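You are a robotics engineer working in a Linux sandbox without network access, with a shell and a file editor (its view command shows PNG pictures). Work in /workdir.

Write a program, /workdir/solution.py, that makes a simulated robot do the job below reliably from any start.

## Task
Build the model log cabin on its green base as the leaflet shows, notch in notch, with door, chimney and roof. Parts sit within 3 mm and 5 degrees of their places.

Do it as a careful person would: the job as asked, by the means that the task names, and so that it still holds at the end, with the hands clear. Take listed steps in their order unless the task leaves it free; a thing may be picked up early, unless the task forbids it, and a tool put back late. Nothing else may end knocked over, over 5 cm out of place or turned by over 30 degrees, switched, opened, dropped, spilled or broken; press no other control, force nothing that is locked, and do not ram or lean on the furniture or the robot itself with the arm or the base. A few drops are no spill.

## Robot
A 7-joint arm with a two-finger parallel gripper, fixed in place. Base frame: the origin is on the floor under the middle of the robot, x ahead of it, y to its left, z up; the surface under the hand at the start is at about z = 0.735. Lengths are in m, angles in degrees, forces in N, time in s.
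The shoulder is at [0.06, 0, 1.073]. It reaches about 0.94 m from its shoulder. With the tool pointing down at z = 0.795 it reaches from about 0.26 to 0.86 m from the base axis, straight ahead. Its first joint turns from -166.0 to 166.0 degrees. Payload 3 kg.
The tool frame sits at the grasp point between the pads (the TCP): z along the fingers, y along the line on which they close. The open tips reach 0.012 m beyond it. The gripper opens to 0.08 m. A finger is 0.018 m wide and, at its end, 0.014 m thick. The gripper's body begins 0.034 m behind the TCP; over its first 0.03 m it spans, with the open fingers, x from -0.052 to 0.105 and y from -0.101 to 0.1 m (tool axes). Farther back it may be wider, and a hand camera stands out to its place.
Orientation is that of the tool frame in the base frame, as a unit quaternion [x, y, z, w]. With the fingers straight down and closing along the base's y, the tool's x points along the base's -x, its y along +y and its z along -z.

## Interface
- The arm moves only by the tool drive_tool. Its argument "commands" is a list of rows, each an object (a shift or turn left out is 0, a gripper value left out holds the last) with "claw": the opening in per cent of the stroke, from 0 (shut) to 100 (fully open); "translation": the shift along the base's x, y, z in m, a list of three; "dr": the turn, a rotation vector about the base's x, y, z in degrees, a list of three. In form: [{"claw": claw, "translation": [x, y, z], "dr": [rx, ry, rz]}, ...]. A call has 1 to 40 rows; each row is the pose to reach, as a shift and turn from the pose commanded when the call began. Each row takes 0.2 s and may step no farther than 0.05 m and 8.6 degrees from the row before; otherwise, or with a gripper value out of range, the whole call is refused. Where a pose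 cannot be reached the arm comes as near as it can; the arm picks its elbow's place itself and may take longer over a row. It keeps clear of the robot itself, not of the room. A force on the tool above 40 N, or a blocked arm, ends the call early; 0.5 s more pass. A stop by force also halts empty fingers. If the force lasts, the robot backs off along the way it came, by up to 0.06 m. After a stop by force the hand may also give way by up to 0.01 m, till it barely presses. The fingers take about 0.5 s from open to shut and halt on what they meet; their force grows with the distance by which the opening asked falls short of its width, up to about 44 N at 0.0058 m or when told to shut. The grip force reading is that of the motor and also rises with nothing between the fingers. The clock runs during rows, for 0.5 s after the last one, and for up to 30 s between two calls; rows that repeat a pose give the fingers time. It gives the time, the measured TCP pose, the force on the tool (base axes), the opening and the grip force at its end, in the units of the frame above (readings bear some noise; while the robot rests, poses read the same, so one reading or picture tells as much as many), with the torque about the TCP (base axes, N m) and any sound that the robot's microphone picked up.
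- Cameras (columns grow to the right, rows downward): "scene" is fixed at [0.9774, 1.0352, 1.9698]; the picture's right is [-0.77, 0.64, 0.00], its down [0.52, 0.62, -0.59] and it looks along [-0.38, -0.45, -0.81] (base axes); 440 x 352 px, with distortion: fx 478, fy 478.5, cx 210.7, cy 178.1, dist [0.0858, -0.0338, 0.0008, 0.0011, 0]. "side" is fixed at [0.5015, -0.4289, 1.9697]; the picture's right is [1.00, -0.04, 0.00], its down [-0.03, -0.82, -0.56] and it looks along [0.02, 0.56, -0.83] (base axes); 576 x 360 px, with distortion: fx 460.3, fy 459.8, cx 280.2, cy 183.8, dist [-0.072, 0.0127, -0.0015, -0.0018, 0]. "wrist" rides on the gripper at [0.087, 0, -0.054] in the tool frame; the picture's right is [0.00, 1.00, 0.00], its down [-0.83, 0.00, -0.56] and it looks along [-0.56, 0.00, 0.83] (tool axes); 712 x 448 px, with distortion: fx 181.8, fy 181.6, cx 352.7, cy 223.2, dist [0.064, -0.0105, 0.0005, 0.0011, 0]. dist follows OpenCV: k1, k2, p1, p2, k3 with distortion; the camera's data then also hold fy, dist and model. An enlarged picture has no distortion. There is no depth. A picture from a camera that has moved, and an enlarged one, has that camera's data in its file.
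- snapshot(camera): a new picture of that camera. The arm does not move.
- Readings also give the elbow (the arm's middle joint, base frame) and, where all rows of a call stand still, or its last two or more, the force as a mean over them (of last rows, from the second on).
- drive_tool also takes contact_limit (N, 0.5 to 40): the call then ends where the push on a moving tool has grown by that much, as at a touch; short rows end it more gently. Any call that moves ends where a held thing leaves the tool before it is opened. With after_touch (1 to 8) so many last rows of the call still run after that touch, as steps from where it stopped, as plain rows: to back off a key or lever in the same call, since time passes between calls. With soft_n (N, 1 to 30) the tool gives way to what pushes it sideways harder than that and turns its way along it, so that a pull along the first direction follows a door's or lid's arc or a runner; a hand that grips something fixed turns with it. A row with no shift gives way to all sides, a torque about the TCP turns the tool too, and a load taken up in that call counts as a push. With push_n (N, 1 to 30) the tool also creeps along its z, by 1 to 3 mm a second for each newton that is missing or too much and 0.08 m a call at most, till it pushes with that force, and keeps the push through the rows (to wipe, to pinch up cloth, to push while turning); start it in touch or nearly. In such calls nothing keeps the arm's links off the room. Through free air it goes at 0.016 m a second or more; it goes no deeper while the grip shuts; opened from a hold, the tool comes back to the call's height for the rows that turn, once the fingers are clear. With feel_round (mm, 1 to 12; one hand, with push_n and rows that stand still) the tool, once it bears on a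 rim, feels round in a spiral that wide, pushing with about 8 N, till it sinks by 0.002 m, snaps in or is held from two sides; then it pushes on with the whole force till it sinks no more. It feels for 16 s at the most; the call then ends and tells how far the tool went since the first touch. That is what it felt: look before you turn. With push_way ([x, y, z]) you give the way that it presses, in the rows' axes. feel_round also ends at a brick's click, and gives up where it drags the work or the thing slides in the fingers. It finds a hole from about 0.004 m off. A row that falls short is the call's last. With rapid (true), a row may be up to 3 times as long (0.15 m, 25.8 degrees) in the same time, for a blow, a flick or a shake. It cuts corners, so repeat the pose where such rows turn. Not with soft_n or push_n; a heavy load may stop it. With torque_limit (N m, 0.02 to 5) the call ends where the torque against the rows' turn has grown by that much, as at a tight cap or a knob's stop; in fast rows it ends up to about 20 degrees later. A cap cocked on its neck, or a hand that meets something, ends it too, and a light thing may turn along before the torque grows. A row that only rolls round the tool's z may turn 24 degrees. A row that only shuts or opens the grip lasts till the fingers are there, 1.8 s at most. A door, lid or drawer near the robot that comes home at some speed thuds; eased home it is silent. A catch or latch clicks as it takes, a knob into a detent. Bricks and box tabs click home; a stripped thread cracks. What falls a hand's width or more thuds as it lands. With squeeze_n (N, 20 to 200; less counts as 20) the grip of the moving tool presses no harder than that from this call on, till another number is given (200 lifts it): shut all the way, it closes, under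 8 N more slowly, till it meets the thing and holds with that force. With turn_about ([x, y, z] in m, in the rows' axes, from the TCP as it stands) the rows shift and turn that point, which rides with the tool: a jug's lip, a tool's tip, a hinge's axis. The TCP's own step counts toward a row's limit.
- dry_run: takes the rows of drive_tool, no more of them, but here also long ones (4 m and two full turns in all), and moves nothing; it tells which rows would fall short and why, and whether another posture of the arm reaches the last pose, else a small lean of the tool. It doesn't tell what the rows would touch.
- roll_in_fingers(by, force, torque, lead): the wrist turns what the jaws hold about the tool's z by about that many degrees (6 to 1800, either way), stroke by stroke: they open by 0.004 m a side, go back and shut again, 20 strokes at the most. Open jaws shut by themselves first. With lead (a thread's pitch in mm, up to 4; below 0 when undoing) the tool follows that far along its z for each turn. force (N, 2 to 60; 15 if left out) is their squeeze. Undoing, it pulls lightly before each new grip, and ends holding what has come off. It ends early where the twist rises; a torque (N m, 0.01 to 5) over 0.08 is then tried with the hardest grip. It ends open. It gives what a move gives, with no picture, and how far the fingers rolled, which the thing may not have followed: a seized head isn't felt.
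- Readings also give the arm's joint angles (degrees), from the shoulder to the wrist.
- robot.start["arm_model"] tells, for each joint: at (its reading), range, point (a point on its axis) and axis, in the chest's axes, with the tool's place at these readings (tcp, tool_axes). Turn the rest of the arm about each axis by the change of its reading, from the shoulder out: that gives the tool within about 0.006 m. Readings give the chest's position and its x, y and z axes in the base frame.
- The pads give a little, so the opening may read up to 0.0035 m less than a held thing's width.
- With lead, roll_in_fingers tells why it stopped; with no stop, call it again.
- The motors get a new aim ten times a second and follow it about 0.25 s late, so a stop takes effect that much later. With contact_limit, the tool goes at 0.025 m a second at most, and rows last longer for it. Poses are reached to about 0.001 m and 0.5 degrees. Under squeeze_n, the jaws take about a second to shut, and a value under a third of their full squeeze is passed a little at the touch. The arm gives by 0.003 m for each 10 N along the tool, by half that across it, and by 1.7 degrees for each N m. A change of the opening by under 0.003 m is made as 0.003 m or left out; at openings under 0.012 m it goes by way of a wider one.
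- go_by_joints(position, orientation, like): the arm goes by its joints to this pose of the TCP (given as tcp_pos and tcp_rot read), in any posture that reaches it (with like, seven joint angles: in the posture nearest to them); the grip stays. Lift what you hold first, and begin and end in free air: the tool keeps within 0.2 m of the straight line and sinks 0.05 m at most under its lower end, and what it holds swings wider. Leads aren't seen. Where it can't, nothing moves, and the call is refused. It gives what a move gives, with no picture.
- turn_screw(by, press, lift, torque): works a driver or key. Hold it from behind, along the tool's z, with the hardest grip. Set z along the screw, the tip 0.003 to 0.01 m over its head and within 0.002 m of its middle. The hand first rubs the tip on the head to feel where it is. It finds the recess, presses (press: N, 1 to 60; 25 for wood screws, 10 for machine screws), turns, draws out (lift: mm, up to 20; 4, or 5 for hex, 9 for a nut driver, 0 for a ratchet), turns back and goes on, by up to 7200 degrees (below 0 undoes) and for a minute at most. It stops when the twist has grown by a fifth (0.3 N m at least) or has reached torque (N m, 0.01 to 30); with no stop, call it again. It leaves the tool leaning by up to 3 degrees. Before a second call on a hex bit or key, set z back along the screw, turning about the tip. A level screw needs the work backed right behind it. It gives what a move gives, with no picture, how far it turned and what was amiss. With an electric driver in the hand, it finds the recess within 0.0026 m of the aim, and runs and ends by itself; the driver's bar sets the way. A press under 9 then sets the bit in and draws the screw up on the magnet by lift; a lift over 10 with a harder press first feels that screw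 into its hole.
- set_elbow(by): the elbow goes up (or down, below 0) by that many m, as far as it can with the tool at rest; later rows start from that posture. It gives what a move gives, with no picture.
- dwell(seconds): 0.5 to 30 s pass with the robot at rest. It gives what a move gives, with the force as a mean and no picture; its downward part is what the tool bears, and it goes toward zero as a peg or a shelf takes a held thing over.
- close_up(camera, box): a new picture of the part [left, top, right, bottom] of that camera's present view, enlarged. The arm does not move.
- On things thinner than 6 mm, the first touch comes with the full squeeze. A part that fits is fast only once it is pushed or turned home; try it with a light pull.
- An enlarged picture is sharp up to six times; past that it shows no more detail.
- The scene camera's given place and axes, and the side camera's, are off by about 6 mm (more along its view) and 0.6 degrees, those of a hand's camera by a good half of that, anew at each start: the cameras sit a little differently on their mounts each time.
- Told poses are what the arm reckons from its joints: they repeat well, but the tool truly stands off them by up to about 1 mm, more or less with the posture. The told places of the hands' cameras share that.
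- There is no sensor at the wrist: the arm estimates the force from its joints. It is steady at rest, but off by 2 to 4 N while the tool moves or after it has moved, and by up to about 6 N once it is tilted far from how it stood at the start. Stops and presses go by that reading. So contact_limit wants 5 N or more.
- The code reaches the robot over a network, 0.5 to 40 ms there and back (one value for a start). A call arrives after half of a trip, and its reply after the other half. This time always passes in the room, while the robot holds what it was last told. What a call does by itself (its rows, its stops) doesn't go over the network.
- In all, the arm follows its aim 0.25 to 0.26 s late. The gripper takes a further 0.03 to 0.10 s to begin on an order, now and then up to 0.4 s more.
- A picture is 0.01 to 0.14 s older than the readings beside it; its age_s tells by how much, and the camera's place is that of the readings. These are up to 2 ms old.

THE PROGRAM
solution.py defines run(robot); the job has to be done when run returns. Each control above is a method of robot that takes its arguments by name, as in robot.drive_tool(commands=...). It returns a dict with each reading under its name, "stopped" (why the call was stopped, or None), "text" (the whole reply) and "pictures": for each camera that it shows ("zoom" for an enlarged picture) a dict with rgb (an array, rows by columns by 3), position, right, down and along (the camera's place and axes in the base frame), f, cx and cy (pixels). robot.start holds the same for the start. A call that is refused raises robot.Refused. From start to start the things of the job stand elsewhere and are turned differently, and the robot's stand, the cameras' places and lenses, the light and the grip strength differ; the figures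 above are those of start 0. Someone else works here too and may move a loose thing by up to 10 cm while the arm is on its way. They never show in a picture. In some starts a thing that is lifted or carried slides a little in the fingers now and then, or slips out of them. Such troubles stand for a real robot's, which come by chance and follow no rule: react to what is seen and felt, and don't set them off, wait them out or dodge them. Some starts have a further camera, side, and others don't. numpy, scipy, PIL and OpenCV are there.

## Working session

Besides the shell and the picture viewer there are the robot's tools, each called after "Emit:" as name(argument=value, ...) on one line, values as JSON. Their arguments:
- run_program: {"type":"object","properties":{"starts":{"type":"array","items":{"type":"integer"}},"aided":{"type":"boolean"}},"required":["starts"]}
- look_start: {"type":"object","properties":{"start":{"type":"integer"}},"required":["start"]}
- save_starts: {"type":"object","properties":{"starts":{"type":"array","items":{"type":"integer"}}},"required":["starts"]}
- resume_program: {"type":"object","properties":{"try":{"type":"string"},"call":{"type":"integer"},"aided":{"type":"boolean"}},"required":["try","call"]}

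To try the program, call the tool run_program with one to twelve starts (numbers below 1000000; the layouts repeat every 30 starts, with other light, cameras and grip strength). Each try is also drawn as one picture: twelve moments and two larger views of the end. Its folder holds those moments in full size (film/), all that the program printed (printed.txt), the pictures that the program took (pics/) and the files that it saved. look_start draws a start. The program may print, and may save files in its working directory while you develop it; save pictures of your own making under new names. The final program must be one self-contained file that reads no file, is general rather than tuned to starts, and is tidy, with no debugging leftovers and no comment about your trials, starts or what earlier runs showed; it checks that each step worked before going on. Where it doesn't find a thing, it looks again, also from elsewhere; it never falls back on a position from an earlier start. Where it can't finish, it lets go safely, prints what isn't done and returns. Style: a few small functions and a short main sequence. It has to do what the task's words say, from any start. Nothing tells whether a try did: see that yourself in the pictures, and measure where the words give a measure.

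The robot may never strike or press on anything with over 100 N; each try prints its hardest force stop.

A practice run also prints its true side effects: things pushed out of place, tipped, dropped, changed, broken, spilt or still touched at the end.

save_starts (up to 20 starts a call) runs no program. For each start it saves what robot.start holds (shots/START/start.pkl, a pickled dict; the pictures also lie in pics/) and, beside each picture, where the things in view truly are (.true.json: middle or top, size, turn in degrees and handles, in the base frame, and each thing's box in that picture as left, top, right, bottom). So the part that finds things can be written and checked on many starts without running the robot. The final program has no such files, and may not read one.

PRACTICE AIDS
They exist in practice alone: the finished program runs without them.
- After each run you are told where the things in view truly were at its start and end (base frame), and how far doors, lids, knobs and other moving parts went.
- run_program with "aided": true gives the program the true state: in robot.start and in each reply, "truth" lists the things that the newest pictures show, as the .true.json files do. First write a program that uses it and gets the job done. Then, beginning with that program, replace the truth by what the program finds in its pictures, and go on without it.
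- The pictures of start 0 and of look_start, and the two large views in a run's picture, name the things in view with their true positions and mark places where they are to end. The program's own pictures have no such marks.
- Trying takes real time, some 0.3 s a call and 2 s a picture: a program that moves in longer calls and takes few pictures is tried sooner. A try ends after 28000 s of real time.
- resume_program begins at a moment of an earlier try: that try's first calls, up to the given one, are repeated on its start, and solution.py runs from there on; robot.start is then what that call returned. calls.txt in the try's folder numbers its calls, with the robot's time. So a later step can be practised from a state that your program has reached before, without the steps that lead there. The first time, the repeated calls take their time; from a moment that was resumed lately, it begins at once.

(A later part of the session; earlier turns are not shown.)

```bash
cd /workdir && cat src/g_job.py
```

```text
# ---------------------------------------------------------------- Finding the things

def yaw_of(T):
    return np.degrees(np.arctan2(T[1, 0], T[0, 0]))


def patch(middle, half, top=27):
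    """The corners of the space over a patch of the table, given by its frame and its sizes in mm."""
    return apply(middle, block((-half[0], half[0]), (-half[1], half[1]), (0, top)))


def base_candidates(arm, view, ground, half):
    found = search(view, ground, half, [(BASE, [pose(z=yaw) for yaw in range(0, 360, 3)], 3)])
    return [T for _, _, T in found]


def find_base(arm):
    """Finds the base in the scene camera, or else in a sweep of the hand, and checks it from above."""
    level = pose((0, 0, SURFACE - TABLE * MM))
    arm.move(pose((0, 0, max(0, level[2, 3] + HIGH - arm.T[2, 3]))) @ arm.T)
    height, width = arm.robot.start["pictures"]["scene"]["rgb"].shape[:2]
    scene = View(arm.robot.close_up(camera="scene", box=[0, 0, width - 1, height - 1])["pictures"]["zoom"])
    places = [T @ shift(y=-90) @ CROSSWISE for T in base_candidates(arm, scene, level @ shift(x=400), (0.5, 0.8))]
    for place in places + [level @ pose(z=heading) @ shift(x=450) for heading in (45, 0, -45, 90, -90)]:
        with contextlib.suppress(Trouble):
            overlook(arm, Site(level), place[:3, 3], HIGH, yaw_of(place))
            view = arm.look(patch(place @ shift(x=90, z=TABLE), (250, 300)))
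            guesses = base_candidates(arm, view, place @ shift(x=90), (0.22, 0.25))
            score, base = match(BASE, guesses or [place], view, (), [6], (0.05, 0.05, 0.02, 1e-4, 1e-4, 0.5))
            if score > 0.3:
                return base
    raise Trouble("the base is not in sight")


def survey_views(arm, site, y=-90, turned=90):
    """Views of the whole table in patches, each with its frame and its half sizes."""
    views = []
    for x, wide in ((-340, 280), (350, 280), (0, 170)):
        overlook(arm, site, (site.table @ shift(x, y, -TABLE))[:3, 3], HIGH, yaw_of(site.table) + turned)
        for row, half in ((-110, (wide, 145)), (120, (280, 150))):
            middle = site.table @ shift(x, row)
            views.append((arm.look(patch(middle, np.add(half, 25), 90 if x or row < 0 else 290)), middle, half))
    return views


def find_fixtures(site, views):
    """Finds the mat and the leaflet."""
    def best(shape, guesses, doubt, least, name):
        fits = [fit(shape, T, views, doubt * MM, [(BASE, site.base)], LEVEL) for T in guesses]
        score, T = max([(0, None), *[(likeness(shape, T, views), T) for T in fits]], key=lambda found: found[0])
        log("fixture", shape, score, site.base if T is None else T)
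        if score < least:
            raise Trouble(f"the {name} is not in sight")
        return T

    around = [(0, 0)] if site.fixtures else itertools.product(range(-90, 91, 45), range(-100, 101, 25))
    mat = best(MAT, [site.table @ shift(12 + x, y - 49) for x, y in around], 14, 0.1, "mat")
    poses = [pose(z=yaw) for yaw in np.arange(-24, 25, 1.5)]
    found = search(views[-1], mat @ shift(-12, 219), (0.25, 0.12), [(LEAFLET, poses, 8)])
    site.fixtures = [(MAT, mat), (EASEL, best(LEAFLET, [T for _, _, T in found], 6, 0.3, "leaflet"))]


def white_balance(site, views):
    """The gains for red, green and blue that give the mat its usual grey."""
    points = apply(site.mat, np.random.default_rng(0).uniform((-0.43, -0.14, 0.009), (0.43, 0.14, 0.009), (600, 3)))
    colours = np.vstack([sample(view.raw, view.project(points)[0][None])[0, view.holds(points)] for view in views])
    gains = (1.03, 1, 0.84) / np.median(colours, axis=0)
    return gains / gains.min()


def base_view(arm, site, yaw):
    travel(arm, site, site.base @ shift(13, -30, 170) @ pose(y=180, z=yaw) @ shift(x=-30))
    return arm.look(apply(site.base, BASE.corners))


def gauge(arm, site, views):
    """Calibrates the hand camera, and these views of it, on the base."""
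    views = [*views, *[base_view(arm, site, yaw) for yaw in (0, 180, 90)]]
    arm.mount, site.base = calibrate(site.base, views)
    if min(likeness(BASE, site.base, [view]) for view in views[-5:]) < 0.35:
        raise Trouble("the base has not stayed in its place")


def level(arm, site):
    """Corrects the camera's place along the upright tool, and with it all heights, by how it sees the fingertips."""
    tips = fingertips(arm.gap)
    guesses = [arm.T @ shift(z=z) for z in range(-15, 16, 3)]
    view = arm.look(np.vstack([apply(T, tips.corners) for T in guesses]))
    view.screens.clear()
    score, seen = match(tips, guesses, view, (), [2], PLUMB)
    log("tips", BASE, score, seen, None, inv(arm.T) @ seen)
    if score < 0.12:
        raise Trouble("the fingertips are not in sight")
    rise = pose((0, 0, (arm.T - seen)[2, 3]))
    arm.mount = inv(rise @ arm.eye) @ arm.eye @ arm.mount
    site.shift_all(rise)


def set_up(arm):
    """Finds the base, calibrates the hand camera on it and finds everything else."""
    arm.mount = np.eye(4)
    site = Site(find_base(arm))
    patches = survey_views(arm, site)
    views = [view for view, _, _ in patches]
    find_fixtures(site, views)
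    arm.tint = white_balance(site, views)
    for view in views:
        view.develop(arm.tint)
    gauge(arm, site, views)
    find_fixtures(site, views)
    for found in patches[:-1]:
        site.study(*found)
    confirm(arm, site)
    if site.missing():
        survey(arm, site, 1)
    level(arm, site)
    return site


def survey(arm, site, attempt):
    """Searches the whole table anew, at each attempt from elsewhere, and the cabin too if parts are still missing."""
    patches = survey_views(arm, site, *[(-90, 90), (-40, 0), (-40, 180)][attempt % 3])
    site.forget(lambda part: not site.on_base(part))
    for found in patches[:-1]:
        site.study(*found)
    confirm(arm, site)
    for x in (0, -280, 280):
        if site.missing():
            look_around(arm, site, (site.base @ shift(x))[:3, 3], 170, 90 * (attempt % 4))


def look_around(arm, site, point, half=150, turned=0):
    """Looks closely at the table round a point, and replaces what was known of the parts there."""
    heading = np.degrees(np.arctan2(*(point - arm.shoulder)[1::-1]))
    middle = pose((*point[:2], site.floor), z=yaw_of(site.base))
    overlook(arm, site, (middle @ shift(z=-TABLE))[:3, 3], 0.11 + half * MM, heading + turned)
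    view = arm.look(patch(middle, (half + 70, half + 70), 70))
    site.forget(lambda part: np.all(abs(apply(inv(middle) @ part[1], part[0].middle)[:2]) < (half - 10) * MM)
                and likeness(*part, [view], site.fixed) < 0.5)
    site.study(view, middle, (half, half))
    if half > 60:
        site.weed()
        site.rummage(view, middle, (half, half))


def confirm(arm, site):
    """Takes a closer look at the parts that were seen only poorly."""
    visited = []
    for _ in range(8):
        places = [part[1][:3, 3] for score, part in site.sightings if score < 0.52 and site.holds(part)]
        places = [place for place in places if all(norm(place - other) > 0.04 for other in visited)]
        if not places:
            break
        visited.append(places[0])
        site.forget(lambda part: norm(part[1][:3, 3] - places[0]) < 0.02)
        with contextlib.suppress(Trouble):
            look_around(arm, site, places[0], 60)
    site.weed()


# ---------------------------------------------------------------- Building

def sight(arm, site, part):
    """Measures a loose part from where the hand is. Gives the part."""
    shape, T = part
    view = arm.look(apply(T, shape.corners))
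    score, seen = measure(shape, alike(shape, T), view, site.things(part))
    log("sight", shape, score, seen, view)
    site.forget(lambda other: other is part)
    if score < 0.4 or not site.plausible(shape, seen):
        raise Trouble(f"the {NAMES[shape]} is not where it was")
    return site.note(score + 0.3, shape, seen)


def measure_load(arm, view):
    """Measures how the part lies in the fingers, between which it may have turned."""
    shape, held = arm.load
    score, T = measure(shape, [arm.T @ held], view, ())
    if score < 0.45:
        turned = measure(shape, [arm.T @ pose(y=angle) @ held for angle in sorted(range(-45, 46, 3), key=abs)], view, ())
        score, T = turned if turned[0] > score + 0.08 else (score, T)
    log("load", shape, score, T, view, inv(arm.T) @ T @ inv(held))
    if score < 0.35:
        raise Trouble(f"the {NAMES[shape]} does not show in the fingers")
    arm.load = shape, inv(arm.T) @ T


def measure_cabin(site, view, parts):
    """Measures where the cabin stands, in a view that these parts hide some of. Where it should show well
    and does not, it is sought round about. Parts that have left their seats count as not built."""
    shape = cabin(site.built)
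    score, base = match(shape, [site.base], view, parts, [2], STEADY)
    if score < 0.33 and len(view.visible(shape, base, parts)) > 400:
        found = search(view, site.base, (0.12, 0.12), [(shape, [pose(z=yaw) for yaw in range(-30, 31, 2)], 4)])
        score, base = match(shape, [site.base, *[T for _, _, T in found]], view, parts, (2, 6), STEADY)
        if score < 0.25:
            raise Trouble("the cabin does not show where it stood")
    log("base", BASE, score, base, view, inv(site.base) @ base)
    site.base = base
    seated = site.seated
    gone = [step for step, part in zip(site.built, seated)
            if site.vanished(part, view, [(BASE, base), *seated, *site.loose, *parts])]
    if gone:
        site.built = tuple(step for step in site.built if step not in gone)
        raise Trouble(f"the {NAMES[STEPS[gone[0]][0]]} has left its seat", base[:3, 3])


def check_neighbours(arm, site, part):
    """Makes sure that the parts round one that is to be taken still lie where they were."""
    others = site.neighbours(part, 0.07)
    if others:
        view = arm.look(np.vstack([apply(T, shape.corners) for shape, T in others]))
        for shape, T in [other for other in others if site.vanished(other, view, site.things())]:
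            raise Trouble(f"a {NAMES[shape]} has moved", T[:3, 3])


def lift(arm, site):
    """Lifts the part in the hand. One that could roll or topple off the mat is first drawn low over it
    toward its middle line."""
    def way(across, inward):
        over = pose(site.mat[:3, :2] @ (across, -np.sign(y) * inward)) @ arm.T
        return [shift(z=skim) @ arm.T, shift(z=skim) @ over, shift(z=LIFT) @ over]

    def rows(poses):
        return [T for leg in itertools.pairwise(poses) for T in straight(*leg, 0.012)]

    def free(poses):
        return all(has_room(arm, site, T, 4 * MM) for T in rows(poses)) and all(
            handy(joints := arm.solve(T), T) and arm_clear(arm, joints, site.things(), site.floor) for T in poses[1:])

    shape, T = arm.load[0], arm.T @ arm.load[1]
    x, y = site.spot((shape, T)) if shape in (*LOGS, GABLE) and not site.on_base((shape, T)) else (0, 0)
    skim = max(9, 16 - (apply(T, shape.corners)[:, 2].min() - site.floor) / MM)
    shifts = [(across, inward) for across in np.arange(-4, 5) * 0.04 for inward in np.arange(abs(y) - 0.03, 0.005, -0.015)
              if abs(across) < 3 * inward and abs(x + across) <= max(abs(x), 0.36)]
    ways = (way(*by) for by in sorted(shifts, key=lambda by: abs(by[0]) / 4 - by[1]))
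    if stopped := arm.drive(rows([arm.T, *next(filter(free, ways), [shift(z=LIFT) @ arm.T])])):
        raise Trouble(stopped)


def turn_first(arm, site, tool):
    """Turns a log on the spot if that leaves it crosswise, in which way it cannot roll to the table's edge."""
    turned = pose((arm.T - tool)[:3, 3]) @ tool
    if arm.load[0] in LOGS and abs((inv(site.mat) @ turned @ arm.load[1])[1, 0]) > 0.7:
        joints = arm.solve(turned)
        if handy(joints, turned) and crossing(arm, site, arm.joints, joints, 10 * MM):
            travel(arm, site, turned)


def take(arm, site, plan, seat):
    """Picks up a part, after a look at it from just above. Leaves it where it turns out to be seated or not grippable."""
    shape = plan.part[0]
    for _ in range(4):
        arm.open(plan.gap)
        travel(arm, site, plan.tool @ shift(z=-HOVER))
        part = sight(arm, site, plan.part)
        tool = part[1] @ plan.grip
        if seat is not None and site.fills(part, seat):
            return
        if near(tool, plan.tool, 8, 5) and opening(arm, site, tool, [plan.gap], site.things(part), [part], MM):
            break
        if not (plan := choose_part(arm, site, [part], seat)):
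            site.setbacks += 1
            return
    else:
        raise Trouble(f"the {NAMES[shape]} does not stay put")
    if not site.setbacks:
        check_neighbours(arm, site, part)
    log("take", shape, plan.cost, tool, None, plan.grip)
    arm.move(tool @ shift(z=-35))
    arm.move(tool, contact_limit=10)
    site.forget(lambda other: other is part)
    site.origin = tool
    arm.grip(shape, inv(plan.grip), plan.width)
    lift(arm, site)
    measure_load(arm, arm.look(apply(arm.T @ arm.load[1], shape.corners)))


def line_up(arm, site, seat):
    """Brings the part in the hand just over the best pose for it, by sight of the part and the cabin.
    Gives that pose in the cabin's frame, and the gap with which to let go."""
    shape, gap = arm.load[0], None
    for _ in range(5):
        if not gap:
            goal = inv(site.base) @ choose_goal(arm, site, seat)
            turn_first(arm, site, site.base @ goal @ inv(arm.load[1]))
        travel(arm, site, shift(z=25) @ site.base @ goal @ inv(arm.load[1]))
        view = arm.look(np.vstack([apply(arm.T @ arm.load[1], shape.corners), apply(site.base, BASE.corners)]))
        if site.on_base((shape, site.base @ goal)):
            measure_cabin(site, view, [(shape, arm.T @ arm.load[1])])
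        measure_load(arm, view)
        above, gap = shift(z=25) @ site.base @ goal @ inv(arm.load[1]), release_gap(arm, site, site.base @ goal)
        if gap and near(arm.T, above, 3, 5 if shape in LOGS else 2):
            arm.move(above)
            return goal, gap
    raise Trouble(f"the {NAMES[shape]} does not hold still in the fingers")


def lower(arm, tool):
    """Lowers the part in the hand by feel. Where it catches on the edge of a notch, it is tried a little to either side."""
    def height():
        log("down", arm.load[0], aside, arm.T @ arm.load[1], None, inv(tool) @ arm.T)
        return (arm.T - tool)[2, 3] / MM

    along, aside = (tool @ arm.load[1])[:3, 0] * MM, 0
    if not all(arm.reach(shift(z=6) @ tool, contact_limit=7) for _ in range(2)):
        arm.reach(shift(z=0.5) @ tool, stride=0.002, contact_limit=6)
    if 1.5 < height() < 5:
        for _ in range(2):
            arm.reach(shift(z=6) @ tool)
        arm.reach(tool, stride=0.002)
        for step in (0.7, -1.4, 2.1, -2.8, 3.5, -4.2):
            if height() < 1.2:
                break
            up, over = shift(z=3) @ arm.T, pose(along * step) @ arm.T
            arm.drive([up, up, shift(z=3) @ over, shift(z=3) @ over, over])
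            aside += step
    if height() > 3:
        raise Trouble(f"the {NAMES[arm.load[0]]} does not go down")


def set_down(arm, site, seat):
    """Lowers the part in the hand into the seat, or else on to the mat, lets it go and looks where it lies."""
    shape, (goal, gap) = arm.load[0], line_up(arm, site, seat)
    lower(arm, site.base @ goal @ inv(arm.load[1]))
    arm.open(gap)
    arm.move(arm.T @ shift(z=-HOVER))
    view = arm.look(np.vstack([apply(site.base @ goal, shape.corners), apply(site.base, BASE.corners)]))
    if site.on_base((shape, site.base @ goal)):
        measure_cabin(site, view, [(shape, site.base @ goal)])
    score, T = measure(shape, alike(shape, site.base @ goal), view, site.fixed)
    log("seated", shape, score, T, view, inv(site.base @ goal) @ T)
    if score < 0.4:
        raise Trouble(f"the {NAMES[shape]} is not where it was let go")
    site.note(score + 0.3, shape, T)


def put_back(arm, site):
    """Lowers the part in the hand by feel to where it was taken from, and lets it go."""
    travel(arm, site, shift(z=LIFT) @ site.origin)
    arm.reach(site.origin, stride=0.004, contact_limit=6)
    arm.open(arm.wide)


def check_seat(arm, site):
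    """Looks closely whether a missing part lies in the seat that is to be filled next."""
    shape, seat = STEPS[site.to_do[0]]
    if shape in site.missing():
        T = site.base @ seat
        overlook(arm, site, apply(T, shape.middle), 0.075, yaw_of(T))
        score, T = measure(shape, [T], arm.look(apply(T, shape.corners)), site.fixed)
        log("seat", shape, score, T)
        if score > 0.4 and site.plausible(shape, T):
            site.note(score + 0.3, shape, T)


def recover(arm, site, place):
    """Backs off after a failed step, and at every other one puts the part back. With an empty hand it looks
    at the place or under the hand, and at the cabin."""
    arm.reach(arm.T)
    if arm.load:
        arm.reach(shift(z=LIFT if arm.T[2, 3] < site.floor + 0.25 else 0) @ arm.T)
        if site.setbacks % 2 == 0:
            put_back(arm, site)
    if not arm.load:
        point = arm.T[:3, 3] if place is None else place
        if arm.T[2, 3] < site.floor + 0.2:
            arm.open(arm.wide)
            arm.reach(arm.T @ shift(z=-HOVER))
        for half in (150, 80)[:1 + (place is not None)]:
            look_around(arm, site, point, half)
        confirm(arm, site)
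        check_seat(arm, site)
        if site.missing():
            survey(arm, site, site.setbacks)
        overlook(arm, site, (site.base @ shift(y=-60))[:3, 3], 0.26, yaw_of(site.base) + 90)
        measure_cabin(site, arm.look(patch(site.base, (200, 160), 130)), site.loose)


def in_the_way(site, shape, seat):
    """The loose parts that lie on the base or that the cabin hems in once this seat is filled, and gables that have
    toppled off the mat. The ridge pole needs room to be drawn on to the mat as well."""
    def hinders(part):
        y = site.spot(part)[1]
        drawn_in = part[0], pose(site.mat[:3, 1] * max(0, -0.11 - y) * (part[0] is RIDGE)) @ part[1]
        return site.on_base(part) and part[0] is not shape or hemmed_in(drawn_in, walls) or part[0] is GABLE and y > MAT.high[1]

    walls = [*site.seated, (shape, site.base @ seat)]
    return list(filter(hinders, site.loose))


def choose_move(arm, site, shape, seat, attempt):
    """The plan to take a part that is in the way, else one for the seat, else one that may hem that in."""
    wanted = site.parts(shape)
    first = in_the_way(site, shape, seat) if attempt < 3 else []
    last = [part for part in site.neighbours(wanted[0], 0.11) if part[0] is not shape] if site.setbacks else []
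    for parts in [*[[part] for part in first], wanted, *[[part] for part in last]]:
        if plan := choose_part(arm, site, parts, seat if parts[0][0] is shape else None):
            return plan
    raise Trouble(f"no {NAMES[shape]} can be gripped", wanted[attempt % len(wanted)][1][:3, 3])


def advance(arm, site, shape, seat, attempt):
    """Makes one move toward filling a seat: clears a part out of the way, or brings one nearer to the seat."""
    if not arm.load:
        if not site.parts(shape) or attempt % 5 == 4:
            survey(arm, site, attempt)
        if not site.parts(shape):
            raise Trouble(f"no {NAMES[shape]} is in sight")
        plan = choose_move(arm, site, shape, seat, attempt)
        take(arm, site, plan, seat if plan.part[0] is shape else None)
    if arm.load:
        set_down(arm, site, seat if arm.load[0] is shape else None)


def work(arm, site, shape, seat, attempt):
    """Makes a move toward filling a seat, and recovers from it if it goes wrong."""
    try:
        advance(arm, site, shape, seat, attempt)
    except Trouble as trouble:
        print(f"Trying again: {trouble}")
        site.setbacks += 1
        with contextlib.suppress(Trouble):
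            recover(arm, site, trouble.place)


def build(arm, site):
    """Works at the leaflet's first open step till its part is seen in its seat, and so on to the last."""
    attempts = collections.Counter()
    while site.to_do:
        step = site.to_do[0]
        shape, seat = STEPS[step]
        if any(site.fills(part, seat) for part in site.parts(shape)):
            site.built, site.setbacks = (*site.built, step), 0
            site.forget(lambda part: site.fills(part, seat))
        elif attempts[step] < 14:
            work(arm, site, shape, seat, attempts[step])
            attempts[step] += 1
        else:
            raise Trouble(f"the {NAMES[shape]} could not be seated, so the steps from there on are left")


def withdraw(arm, site):
    """Puts back what the hand still holds and lifts the hand clear."""
    with contextlib.suppress(Trouble):
        if arm.load:
            put_back(arm, site)
    with contextlib.suppress(Trouble):
        arm.reach(arm.T @ shift(z=-HOVER))


def persist(action, *arguments):
    """Tries an action up to three times."""
    for _ in range(2):
        try:
            return action(*arguments)
        except Trouble as trouble:
            print(f"Trying again: {trouble}")
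    return action(*arguments)


def run(robot):
    arm, site = Arm(robot), None
    try:
        site = persist(set_up, arm)
        log("setup", BASE, 0, site.base, None, arm.mount, site)
        build(arm, site)
    except Trouble as trouble:
        print(f"Not done: {trouble}")
    finally:
        withdraw(arm, site)
```

```bash
cd /workdir && cat src/z_debug.py; cat t80.py
```

```text
import pickle as _pickle
_S = {"n": 0, "log": [], "calls": 0, "snaps": []}
_np = np.set_printoptions(suppress=True, linewidth=200)
_KEY = {globals()[k]: k for k in "BASE MAT LEAFLET EASEL LONG SHORT RIDGE GABLE PANEL DOOR CHIMNEY".split()}


def _show(T):
    import warnings
    warnings.simplefilter("ignore")
    return np.r_[T[:3, 3] * 1e3, Rotation.from_matrix(T[:3, :3]).as_euler("xyz", degrees=True)].round(1)


def _say(*words):
    with open("log.txt", "a") as f:
        print(f"c{_S['calls']}", *words, file=f)


def log(tag, shape, score, T, view=None, extra=None, site=None):
    if site:
        _S["B"] = site.base
        for sc, part in site.sightings:
            if site.holds(part):
                _say("   ", NAMES[part[0]], round(sc, 2), _show(inv(site.base) @ part[1]))
    B = np.eye(4) if site or "B" not in _S else _S["B"]
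    _say(tag, NAMES.get(shape, ""), round(score, 2) if isinstance(score, float) else str(score)[:40], _show(inv(B) @ T),
         "" if extra is None else _show(extra), "" if view is None else f"pic{view.number}")
    if view is not None:
        _S["log"].append((tag, _KEY[shape], T, view.number, view.T))
        _pickle.dump(_S["log"], open("log.pkl", "wb"))


_init, _print, _work, _run = View.__init__, print, work, run


def print(*a, **k):
    if "file" not in k:
        _say(*a)
    _print(*a, **k)


def _counted(self, *a, **k):
    _init(self, *a, **k)
    self.number = _S["n"]
    _S["n"] += 1


View.__init__ = _counted


def work(arm, site, shape, seat, attempt):
    attempt or _S["snaps"].append(dict(calls=_S["calls"], what='make room', base=site.base, mount=arm.mount, tint=arm.tint, eye=arm.eye, built=len(site.built),
                            lens={k: v for k, v in arm.lens.items() if k != "rgb"}, size=arm.lens["rgb"].shape,
                            start={k: arm.robot.start[k] for k in ("arm_model", "chest position") if k in arm.robot.start},
                            T=arm.T, joints=arm.joints, gap=arm.gap,
                            fixtures=[(_KEY[s], T) for s, T in site.fixtures],
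                            loose=[(sc, _KEY[p[0]], p[1]) for sc, p in site.sightings if site.holds(p)]))
    _pickle.dump(_S["snaps"], open("snaps.pkl", "wb"))
    _work(arm, site, shape, seat, attempt)


class _Robot:
    def __init__(self, robot):
        self._r, self.start, self.Refused = robot, robot.start, robot.Refused

    def __getattr__(self, name):
        def call(**k):
            _S["calls"] += 1
            try:
                reply = getattr(self._r, name)(**k)
            except self.Refused as e:
                _say("  ! refused", name, str(e)[:60], np.round(k.get("like", []), 0).tolist(), np.round(k.get("position", []), 3).tolist())
                raise
            if "joint angles" in reply and name != "close_up":
                with open("moves.txt", "a") as f:
                    _print(f"c{_S['calls']}", name[:5], reply["t"], reply["joint angles"], np.round(k.get("like", []), 0).tolist(),
                           reply["tcp_pos"], reply["contact_force"], reply["finger_gap"], file=f)
            if reply.get("stopped") or "sound" in reply["text"].lower():
                _say("  !", name, str(reply.get("stopped"))[:70], reply.get("contact_force"), reply.get("finger_gap"),
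                     [line[:80] for line in reply["text"].splitlines() if "sound" in line.lower()])
            return reply
        return call


def _restore(robot, snap):
    robot.start = dict(robot.start, **snap["start"], pictures={"wrist": dict(snap["lens"], rgb=np.zeros(snap["size"]))})
    arm = Arm(robot)
    arm.eye, arm.mount, arm.tint = snap["eye"], snap["mount"], snap.get("tint", 1)
    site = Site(snap["base"])
    site.fixtures, site.built = [(globals()[k], pose((*T[:2, 3], site.floor), z=yaw_of(T))) for k, T in snap["fixtures"]], tuple(range(snap["built"]))
    for sc, k, T in snap["loose"]:
        site.note(sc, globals()[k], T)
    _S["B"], _S["calls"] = site.base, snap["calls"]
    return arm, site


def run(robot):
    _run(_Robot(robot))
# whole plan with lift ways and clearance to standing gables
exec(open('lib.py').read())
class R: pass
def gapto(S,plan):
    G=[p for p in S.loose if wobbly(p) and p is not plan.part]
    for m in (1.5,2,2.5,3,4,5,6):
        if not all(clear(hand_at(plan.tool@shift(z=-b),plan.gap),G,0,m*MM) for b in range(0,61,10)): return m
    return 9
for s in map(int,sys.argv[1:]):
    S=truesite(s); B=S.base; r=R(); r.start=start(s); arm=Arm(r); out=[]; T0=time.time()
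    def drive(poses,**k): drive.last=poses
    arm.drive=drive; xy=lambda T: show(inv(B)@T)[:2].round().astype(int).tolist()
    for step,(shape,seat) in enumerate(STEPS):
        if shape is CHIMNEY: S.built+=(step,); continue
        for attempt in range(6):
            try: plan=choose_move(arm,S,shape,seat,attempt)
            except Trouble as e: out.append(f'!!! {step} {e}'); break
            sh=plan.part[0]; g=gapto(S,plan)
            S.forget(lambda p:p is plan.part); arm.load=sh,inv(plan.grip); arm.gap=arm.width=plan.width; arm.T=plan.tool; arm.joints=arm.solve(arm.T)
            if step==int(os.environ.get('ST',-1)):
                print([(NAME[a],xy(b),round(yaw_of(inv(B)@b))) for a,b in S.loose],xy(plan.part[1]),round(yaw_of(inv(B)@plan.part[1])),show(inv(B)@plan.tool))
                for ac in (0,80,-80):
                  for inw in (20,50,80,110,140):
                    T=shift(z=16)@pose(S.mat[:3,:2]@(ac*MM,-inw*MM))@arm.T; q=arm.solve(T)
                    print(ac,inw,handy(q,T),[NAME[x[0]] for x in S.things() if not clear(hand_at(T,arm.gap),[x],0,4*MM)],[NAME[x[0]] for x in S.things() if not clear([(sh,T@arm.load[1])],[x],0,4*MM)],q is not None and arm_clear(arm,q,S.things(),S.floor),end='; ')
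                print()
            lift(arm,S); a,b=xy(arm.T@arm.load[1]),xy(drive.last[-1]@arm.load[1]); arm.T=drive.last[-1]; arm.joints=arm.solve(arm.T)
            try:
                goal=choose_goal(arm,S,seat if sh is shape else None); find_route(arm,S,shift(z=25)@goal@plan.grip)
            except Trouble as e: out.append(f'!!! {step} {e}'); break
            direct=sh is shape and norm((goal-B@seat)[:3,3])<.02
            if g<4 or plan.cost>3.5: out.append(f"{step}:gap<{g} c{plan.cost:.1f} lean{np.degrees(np.arccos(-plan.tool[2,2])):.0f} x{plan.grip[0,3]*1e3:.0f}")
            if sh in (*LOGS,GABLE) and not -135<b[1]<35: out.append(f'{step}:{NAME[sh]}{a}>{b}')
            if direct: break
            out.append(f'[{step} {NAME[sh]} {a}->{xy(goal)} {round(yaw_of(inv(B)@goal))}]')
            S.note(1,sh,S.grounded(sh,goal,type('V',(),{'T':shift(z=9999)@goal})))
        S.built+=(step,)
    print(f'{s} {time.time()-T0:.0f}s',*out,flush=True)
```

```bash
cd /workdir && cp -r src old/src_053 && cat ed.py && cat lg.sh && cat mkres.py && cat ov.py && grep -n "log(" src/[a-g]*.py
```

```text
def sub(p,*pairs):
    p='/workdir/src/'+p+'.py'; s=open(p).read()
    for a,b in pairs:
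        assert a in s,(p,a)
        s=s.replace(a,b)
    open(p,'w').write(s)
def between(p,a,b,new):
    p='/workdir/src/'+p+'.py'; s=open(p).read(); i=s.index(a); j=s.index(b,i) if b else len(s); open(p,'w').write(s[:i]+new+s[j:])
#!/bin/sh
# lg.sh RUN FROM TO : log lines between calls
awk -v a=$2 -v b=$3 '{n=substr($1,2)+0; if(n>=a&&n<=b) print}' runs/$1/log.txt | sed 's/  */ /g; s/\[ /[/g; s/stopped in row/row/; s/the force on the tool.*was ask[a-z]*//' | cut -c1-${4:-130}
# mkres.py RUN CALLS [exp.py]: solution.py that resumes at the snapshot taken at that call; no CALLS lists them
import sys,pickle,glob,base64
run=sys.argv[1]; snaps=pickle.load(open(f'runs/{run}/snaps.pkl','rb'))
if len(sys.argv)==2: print([(s['calls'],s['built']) for s in snaps if s['what']=='make room']); sys.exit()
snap=[s for s in snaps if s['calls']<=int(sys.argv[2])][-1]
src=''.join(open(f).read() for f in sorted(glob.glob('src/*.py')))
src+=f'\n\nimport base64\n_SNAP=_pickle.loads(base64.b64decode({base64.b64encode(pickle.dumps(snap))!r}))\n'
src+=open(sys.argv[3]).read() if len(sys.argv)>3 else '''
def run(robot):
    arm, site = _restore(_Robot(robot), _SNAP)
    try:
        build(arm, site)
    except Trouble as e:
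        print('Not done', e)
    withdraw(arm, site)
'''
open('solution.py','w').write(src); print(snap['calls'],snap['built'])
# ov.py RUN picN... : overlay logged fits
exec(open('lib.py').read())
run=sys.argv[1]; s=int(run.split('start')[1]); L=pickle.load(open(f'runs/{run}/log.pkl','rb')); files=sorted(glob.glob(f'runs/{run}/pics/*zoom.png'),key=lambda p:(len(p),p))
if not glob.glob(f'runs/{run}/pics/000*') or len(files)>0 and int(os.path.basename(files[0])[:3])>20: files=files[int(os.environ.get('OFF',0)):]
ims=[]
for n in map(int,[a for a in sys.argv[2:] if a.isdigit()]):
    p=load(files[n]); v=View(p); v.rgb=p['rgb']; items=[]
    for tag,k,T,m,VT in L:
        if m==n: v.T=VT; items.append((globals()[k],T))
    im=draw(v,items if 'raw' not in sys.argv else [],1); cv2.putText(im,str(n),(5,20),0,.7,(255,255,255),2); ims.append(im)
W=1500; k=1 if len(ims)==1 else 2 if len(ims)<5 else 3; w=W//k
ims=[cv2.resize(i,None,fx=min(w/i.shape[1],w*.8/i.shape[0]),fy=min(w/i.shape[1],w*.8/i.shape[0]),interpolation=cv2.INTER_AREA) for i in ims]
h=max(i.shape[0] for i in ims); out=np.zeros((h*-(-len(ims)//k),W,3),np.uint8)
for n,i in enumerate(ims): out[n//k*h:n//k*h+i.shape[0],n%k*w:n%k*w+i.shape[1]]=i
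cv2.imwrite('tmp/ov.png',out)
src/e_site.py:182:        log("shows", shape, score, T, view)
src/g_job.py:53:        log("fixture", shape, score, site.base if T is None else T)
src/g_job.py:93:    log("tips", BASE, score, seen, None, inv(arm.T) @ seen)
src/g_job.py:170:    log("sight", shape, score, seen, view)
src/g_job.py:184:    log("load", shape, score, T, view, inv(arm.T) @ T @ inv(held))
src/g_job.py:200:    log("base", BASE, score, base, view, inv(site.base) @ base)
src/g_job.py:271:    log("take", shape, plan.cost, tool, None, plan.grip)
src/g_job.py:304:        log("down", arm.load[0], aside, arm.T @ arm.load[1], None, inv(tool) @ arm.T)
src/g_job.py:334:    log("seated", shape, score, T, view, inv(site.base @ goal) @ T)
src/g_job.py:354:        log("seat", shape, score, T)
src/g_job.py:468:        log("setup", BASE, 0, site.base, None, arm.mount, site)
```

```bash
cd /workdir && cat lib.py | head -80; ls runs | tail -20; ls runs/051_start210 | head; head -c 1500 runs/051_start210/calls.txt
```

```text
import sys,time,glob,os,pickle,warnings; warnings.simplefilter('ignore')
for f in sorted(glob.glob('/workdir/src/*.py')): exec(compile(open(f).read(),f,'exec'))
from dv import load; from mont import mont; from truthlib import truth
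np.set_printoptions(suppress=True,linewidth=200)
NAME={globals()[k]:k for k in 'BASE MAT APRON LEAFLET EASEL LONG SHORT RIDGE GABLE PANEL DOOR CHIMNEY PALM CAMERA'.split()}
KIND={'long toy log':LONG,'short toy log':SHORT,'toy gable':GABLE,'toy roof panel':PANEL,'toy ridge pole':RIDGE,'toy chimney':CHIMNEY}
def show(T): return np.r_[T[:3,3]*1e3,Rotation.from_matrix(T[:3,:3]).as_euler('xyz',degrees=True)].round(1)
def start(s): return pickle.load(open(f'/workdir/shots/{s%30}/start.pkl','rb'))
def wrist_view(p,s,mount=np.eye(4),gap=80):
    st=start(s); T=pose(st['tcp_pos']); T[:3,:3]=Rotation.from_quat(st['tcp_rot']).as_matrix()
    tool=camera_pose(p)@inv(inv(T)@camera_pose(st['pictures']['wrist']))
    v=View(p,mount,[(fingers(gap),tool),(PALM,tool@shift(z=-2))]); v.rgb=p['rgb']; v.tool=tool; return v
def draw(v,items,s=1,im=None,col=(255,255,0)):
    if im is None: im=cv2.resize(v.rgb[:,:,::-1],None,fx=s,fy=s,interpolation=cv2.INTER_CUBIC)
    for shape,T in items:
        i=v.visible(shape,T,[o for o in items if o[1] is not T])
        for p in v.project(apply(T,shape.point[i]))[0]: cv2.circle(im,tuple(np.round(((p+.5)*s-.5)*8).astype(int)),6,col,-1,cv2.LINE_AA,3)
    return im
def zooms(run): return [load(f) for f in sorted(glob.glob(f'/workdir/runs/{run}/pics/*zoom.png'),key=lambda p:(len(p),p))]
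def truebase(s):
    b=[t for t in truth(s%30) if 'base' in t['name']][0]
    return pose((*b['centre'][:2],.762),z=b['yaw'])@pose((-.0135,0,0))

def getsite(s):
    f=sorted(glob.glob(f'/workdir/runs/*_start{s}/snaps.pkl')); f=[x for x in f if pickle.load(open(x,'rb'))[0]['built']==0]
    if not f: return pickle.load(open(f'/workdir/tmp/site_{s}.pkl','rb'))
    n=pickle.load(open(f[-1],'rb'))[0]; return n['base'],n['fixtures'],[(k,T) for _,k,T in n['loose']]

def truesite(s,sign=1):
    B=truebase(s); S=Site(B); S.fixtures=[(MAT,B@shift(12,-49,TABLE)),(EASEL,B@shift(0,150,TABLE))]
    def drop(sh,T):
        p=apply(T,sh.point); return pose((0,0,np.max(S.ground(p)-p[:,2])))@T
    for t in truth(s%30):
        sh=KIND.get(t['name'])
        if sh is None or sh is CHIMNEY: continue
        roll=(t.get('tilt',0)+90)%180-90 if sh in LOGS else 0
        roll=roll if abs(roll)>8 else 0
        c=[drop(sh,pose((*t['centre'][:2],1),z=t['yaw'])@pose(y=b)@pose(x=a+roll*sign)) for b in np.arange(-8,8.1,.5) for a in (range(-14,15,2) if sh is PANEL else [0])] if t['centre'][2]<.755 or sh is PANEL else [drop(sh,pose((*t['centre'][:2],1),z=t['yaw'],x=roll*sign))]
        S.note(1,sh,min(c,key=lambda T:apply(T,sh.middle)[2]))
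    S.note(1,DOOR,B@shift(-380,52,-18)); return S

def logged(run,n,gap=None):
    """view n of a run with logged camera pose, and its log entries"""
    L=pickle.load(open(f'/workdir/runs/{run}/log.pkl','rb')); p=load(sorted(glob.glob(f'/workdir/runs/{run}/pics/*zoom.png'),key=lambda p:(len(p),p))[n])
    sn=pickle.load(open(f'/workdir/runs/{run}/snaps.pkl','rb'))[0]
    v=View(p,sn['mount'],tint=sn.get('tint',1)); v.rgb=p['rgb']; v.tool=camera_pose(p)@inv(sn['eye'])
    if gap: v.screens=[(fingers(gap),v.tool),(PALM,v.tool@shift(z=-2))]
    return v,[(tag,globals()[k],T) for tag,k,T,m,VT in L if m==n],sn

def snapsite(run,k=-1):
    sn=pickle.load(open(f'/workdir/runs/{run}/snaps.pkl','rb'))[k]
    S=Site(sn['base']); S.fixtures=[(globals()[n],T) for n,T in sn['fixtures']]; S.built=tuple(range(sn['built']))
    for sc,n,T in sn['loose']: S.note(sc,globals()[n],T)
    return S,sn
def zoomview(run,n,sn,gap=8):
    p=load(sorted(glob.glob(f'/workdir/runs/{run}/pics/*zoom.png'),key=lambda p:(len(p),p))[n])
    v=View(p,sn['mount'],tint=sn.get('tint',1)); v.rgb=p['rgb']; v.tool=camera_pose(p)@inv(sn['eye']); v.screens=[(fingers(gap),v.tool),(PALM,v.tool@shift(z=-2))]
    return v
050_start206
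050_start207
050_start208
050_start209
050_start210
050_start211
051_start200
051_start204
051_start207
051_start208
051_start210
051_start212
051_start213
051_start214
051_start215
051_start216
051_start217
051_start218
052_start210
053_start210
calls.txt
film
film.png
log.pkl
log.txt
moves.txt
pics
printed.txt
snaps.pkl
solution.py
1 1.5 s drive_tool
2 1.5 s close_up
3 7.2 s go_by_joints
4 8.5 s go_by_joints
5 8.5 s close_up
6 11.0 s go_by_joints
7 13.1 s go_by_joints
8 13.1 s close_up
9 13.1 s close_up
10 15.3 s go_by_joints
11 16.6 s go_by_joints
12 18.1 s go_by_joints
13 18.1 s close_up
14 18.1 s close_up
15 20.1 s go_by_joints
16 21.2 s go_by_joints
17 21.2 s close_up
18 21.3 s close_up
19 32.9 s go_by_joints
20 32.9 s close_up
21 37.8 s go_by_joints
22 38.7 s drive_tool
23 38.7 s close_up
24 41.5 s go_by_joints
25 41.5 s close_up
26 73.4 s go_by_joints
27 74.5 s go_by_joints
28 74.5 s close_up
29 81.5 s go_by_joints
30 81.5 s close_up
31 88.2 s go_by_joints
32 88.2 s close_up
33 95.0 s go_by_joints
34 95.1 s close_up
35 100.0 s go_by_joints
36 100.0 s close_up
37 105.6 s go_by_joints
38 106.8 s go_by_joints
39 106.9 s close_up
40 113.3 s go_by_joints
41 113.3 s close_up
42 119.1 s go_by_joints
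43 119.2 s close_up
44 124.0 s drive_tool
45 126.0 s go_by_joints
46 127.9 s go_by_joints
47 129.1 s go_by_joints
48 130.5 s go_by_joints
49 130.5 s close_up
50 130.5 s close_up
51 132.1 s go_by_joints
52 134.1 s go_by_joints
53 135.5 s go_by_joints
54 135.5 s close_up
55 135.6 s close_up
56 137.7 s go_by_joints
57 139.6 s go_by_joints
58 139.6 s close_up
59 139.7 s close_up
60 171.4 s go_by_joints
61 173.2 s go_by_joints
62 173.2 s close_up
63 179.2 s go_by_joints
64 179.2 s close_up
65 184.7 s go_by_joints
66 184.7 s close_up
67 191.2 s go_by_joints
68 192.1 s drive_tool
69 192.1 s close_up
70 197.0 s go_by
```

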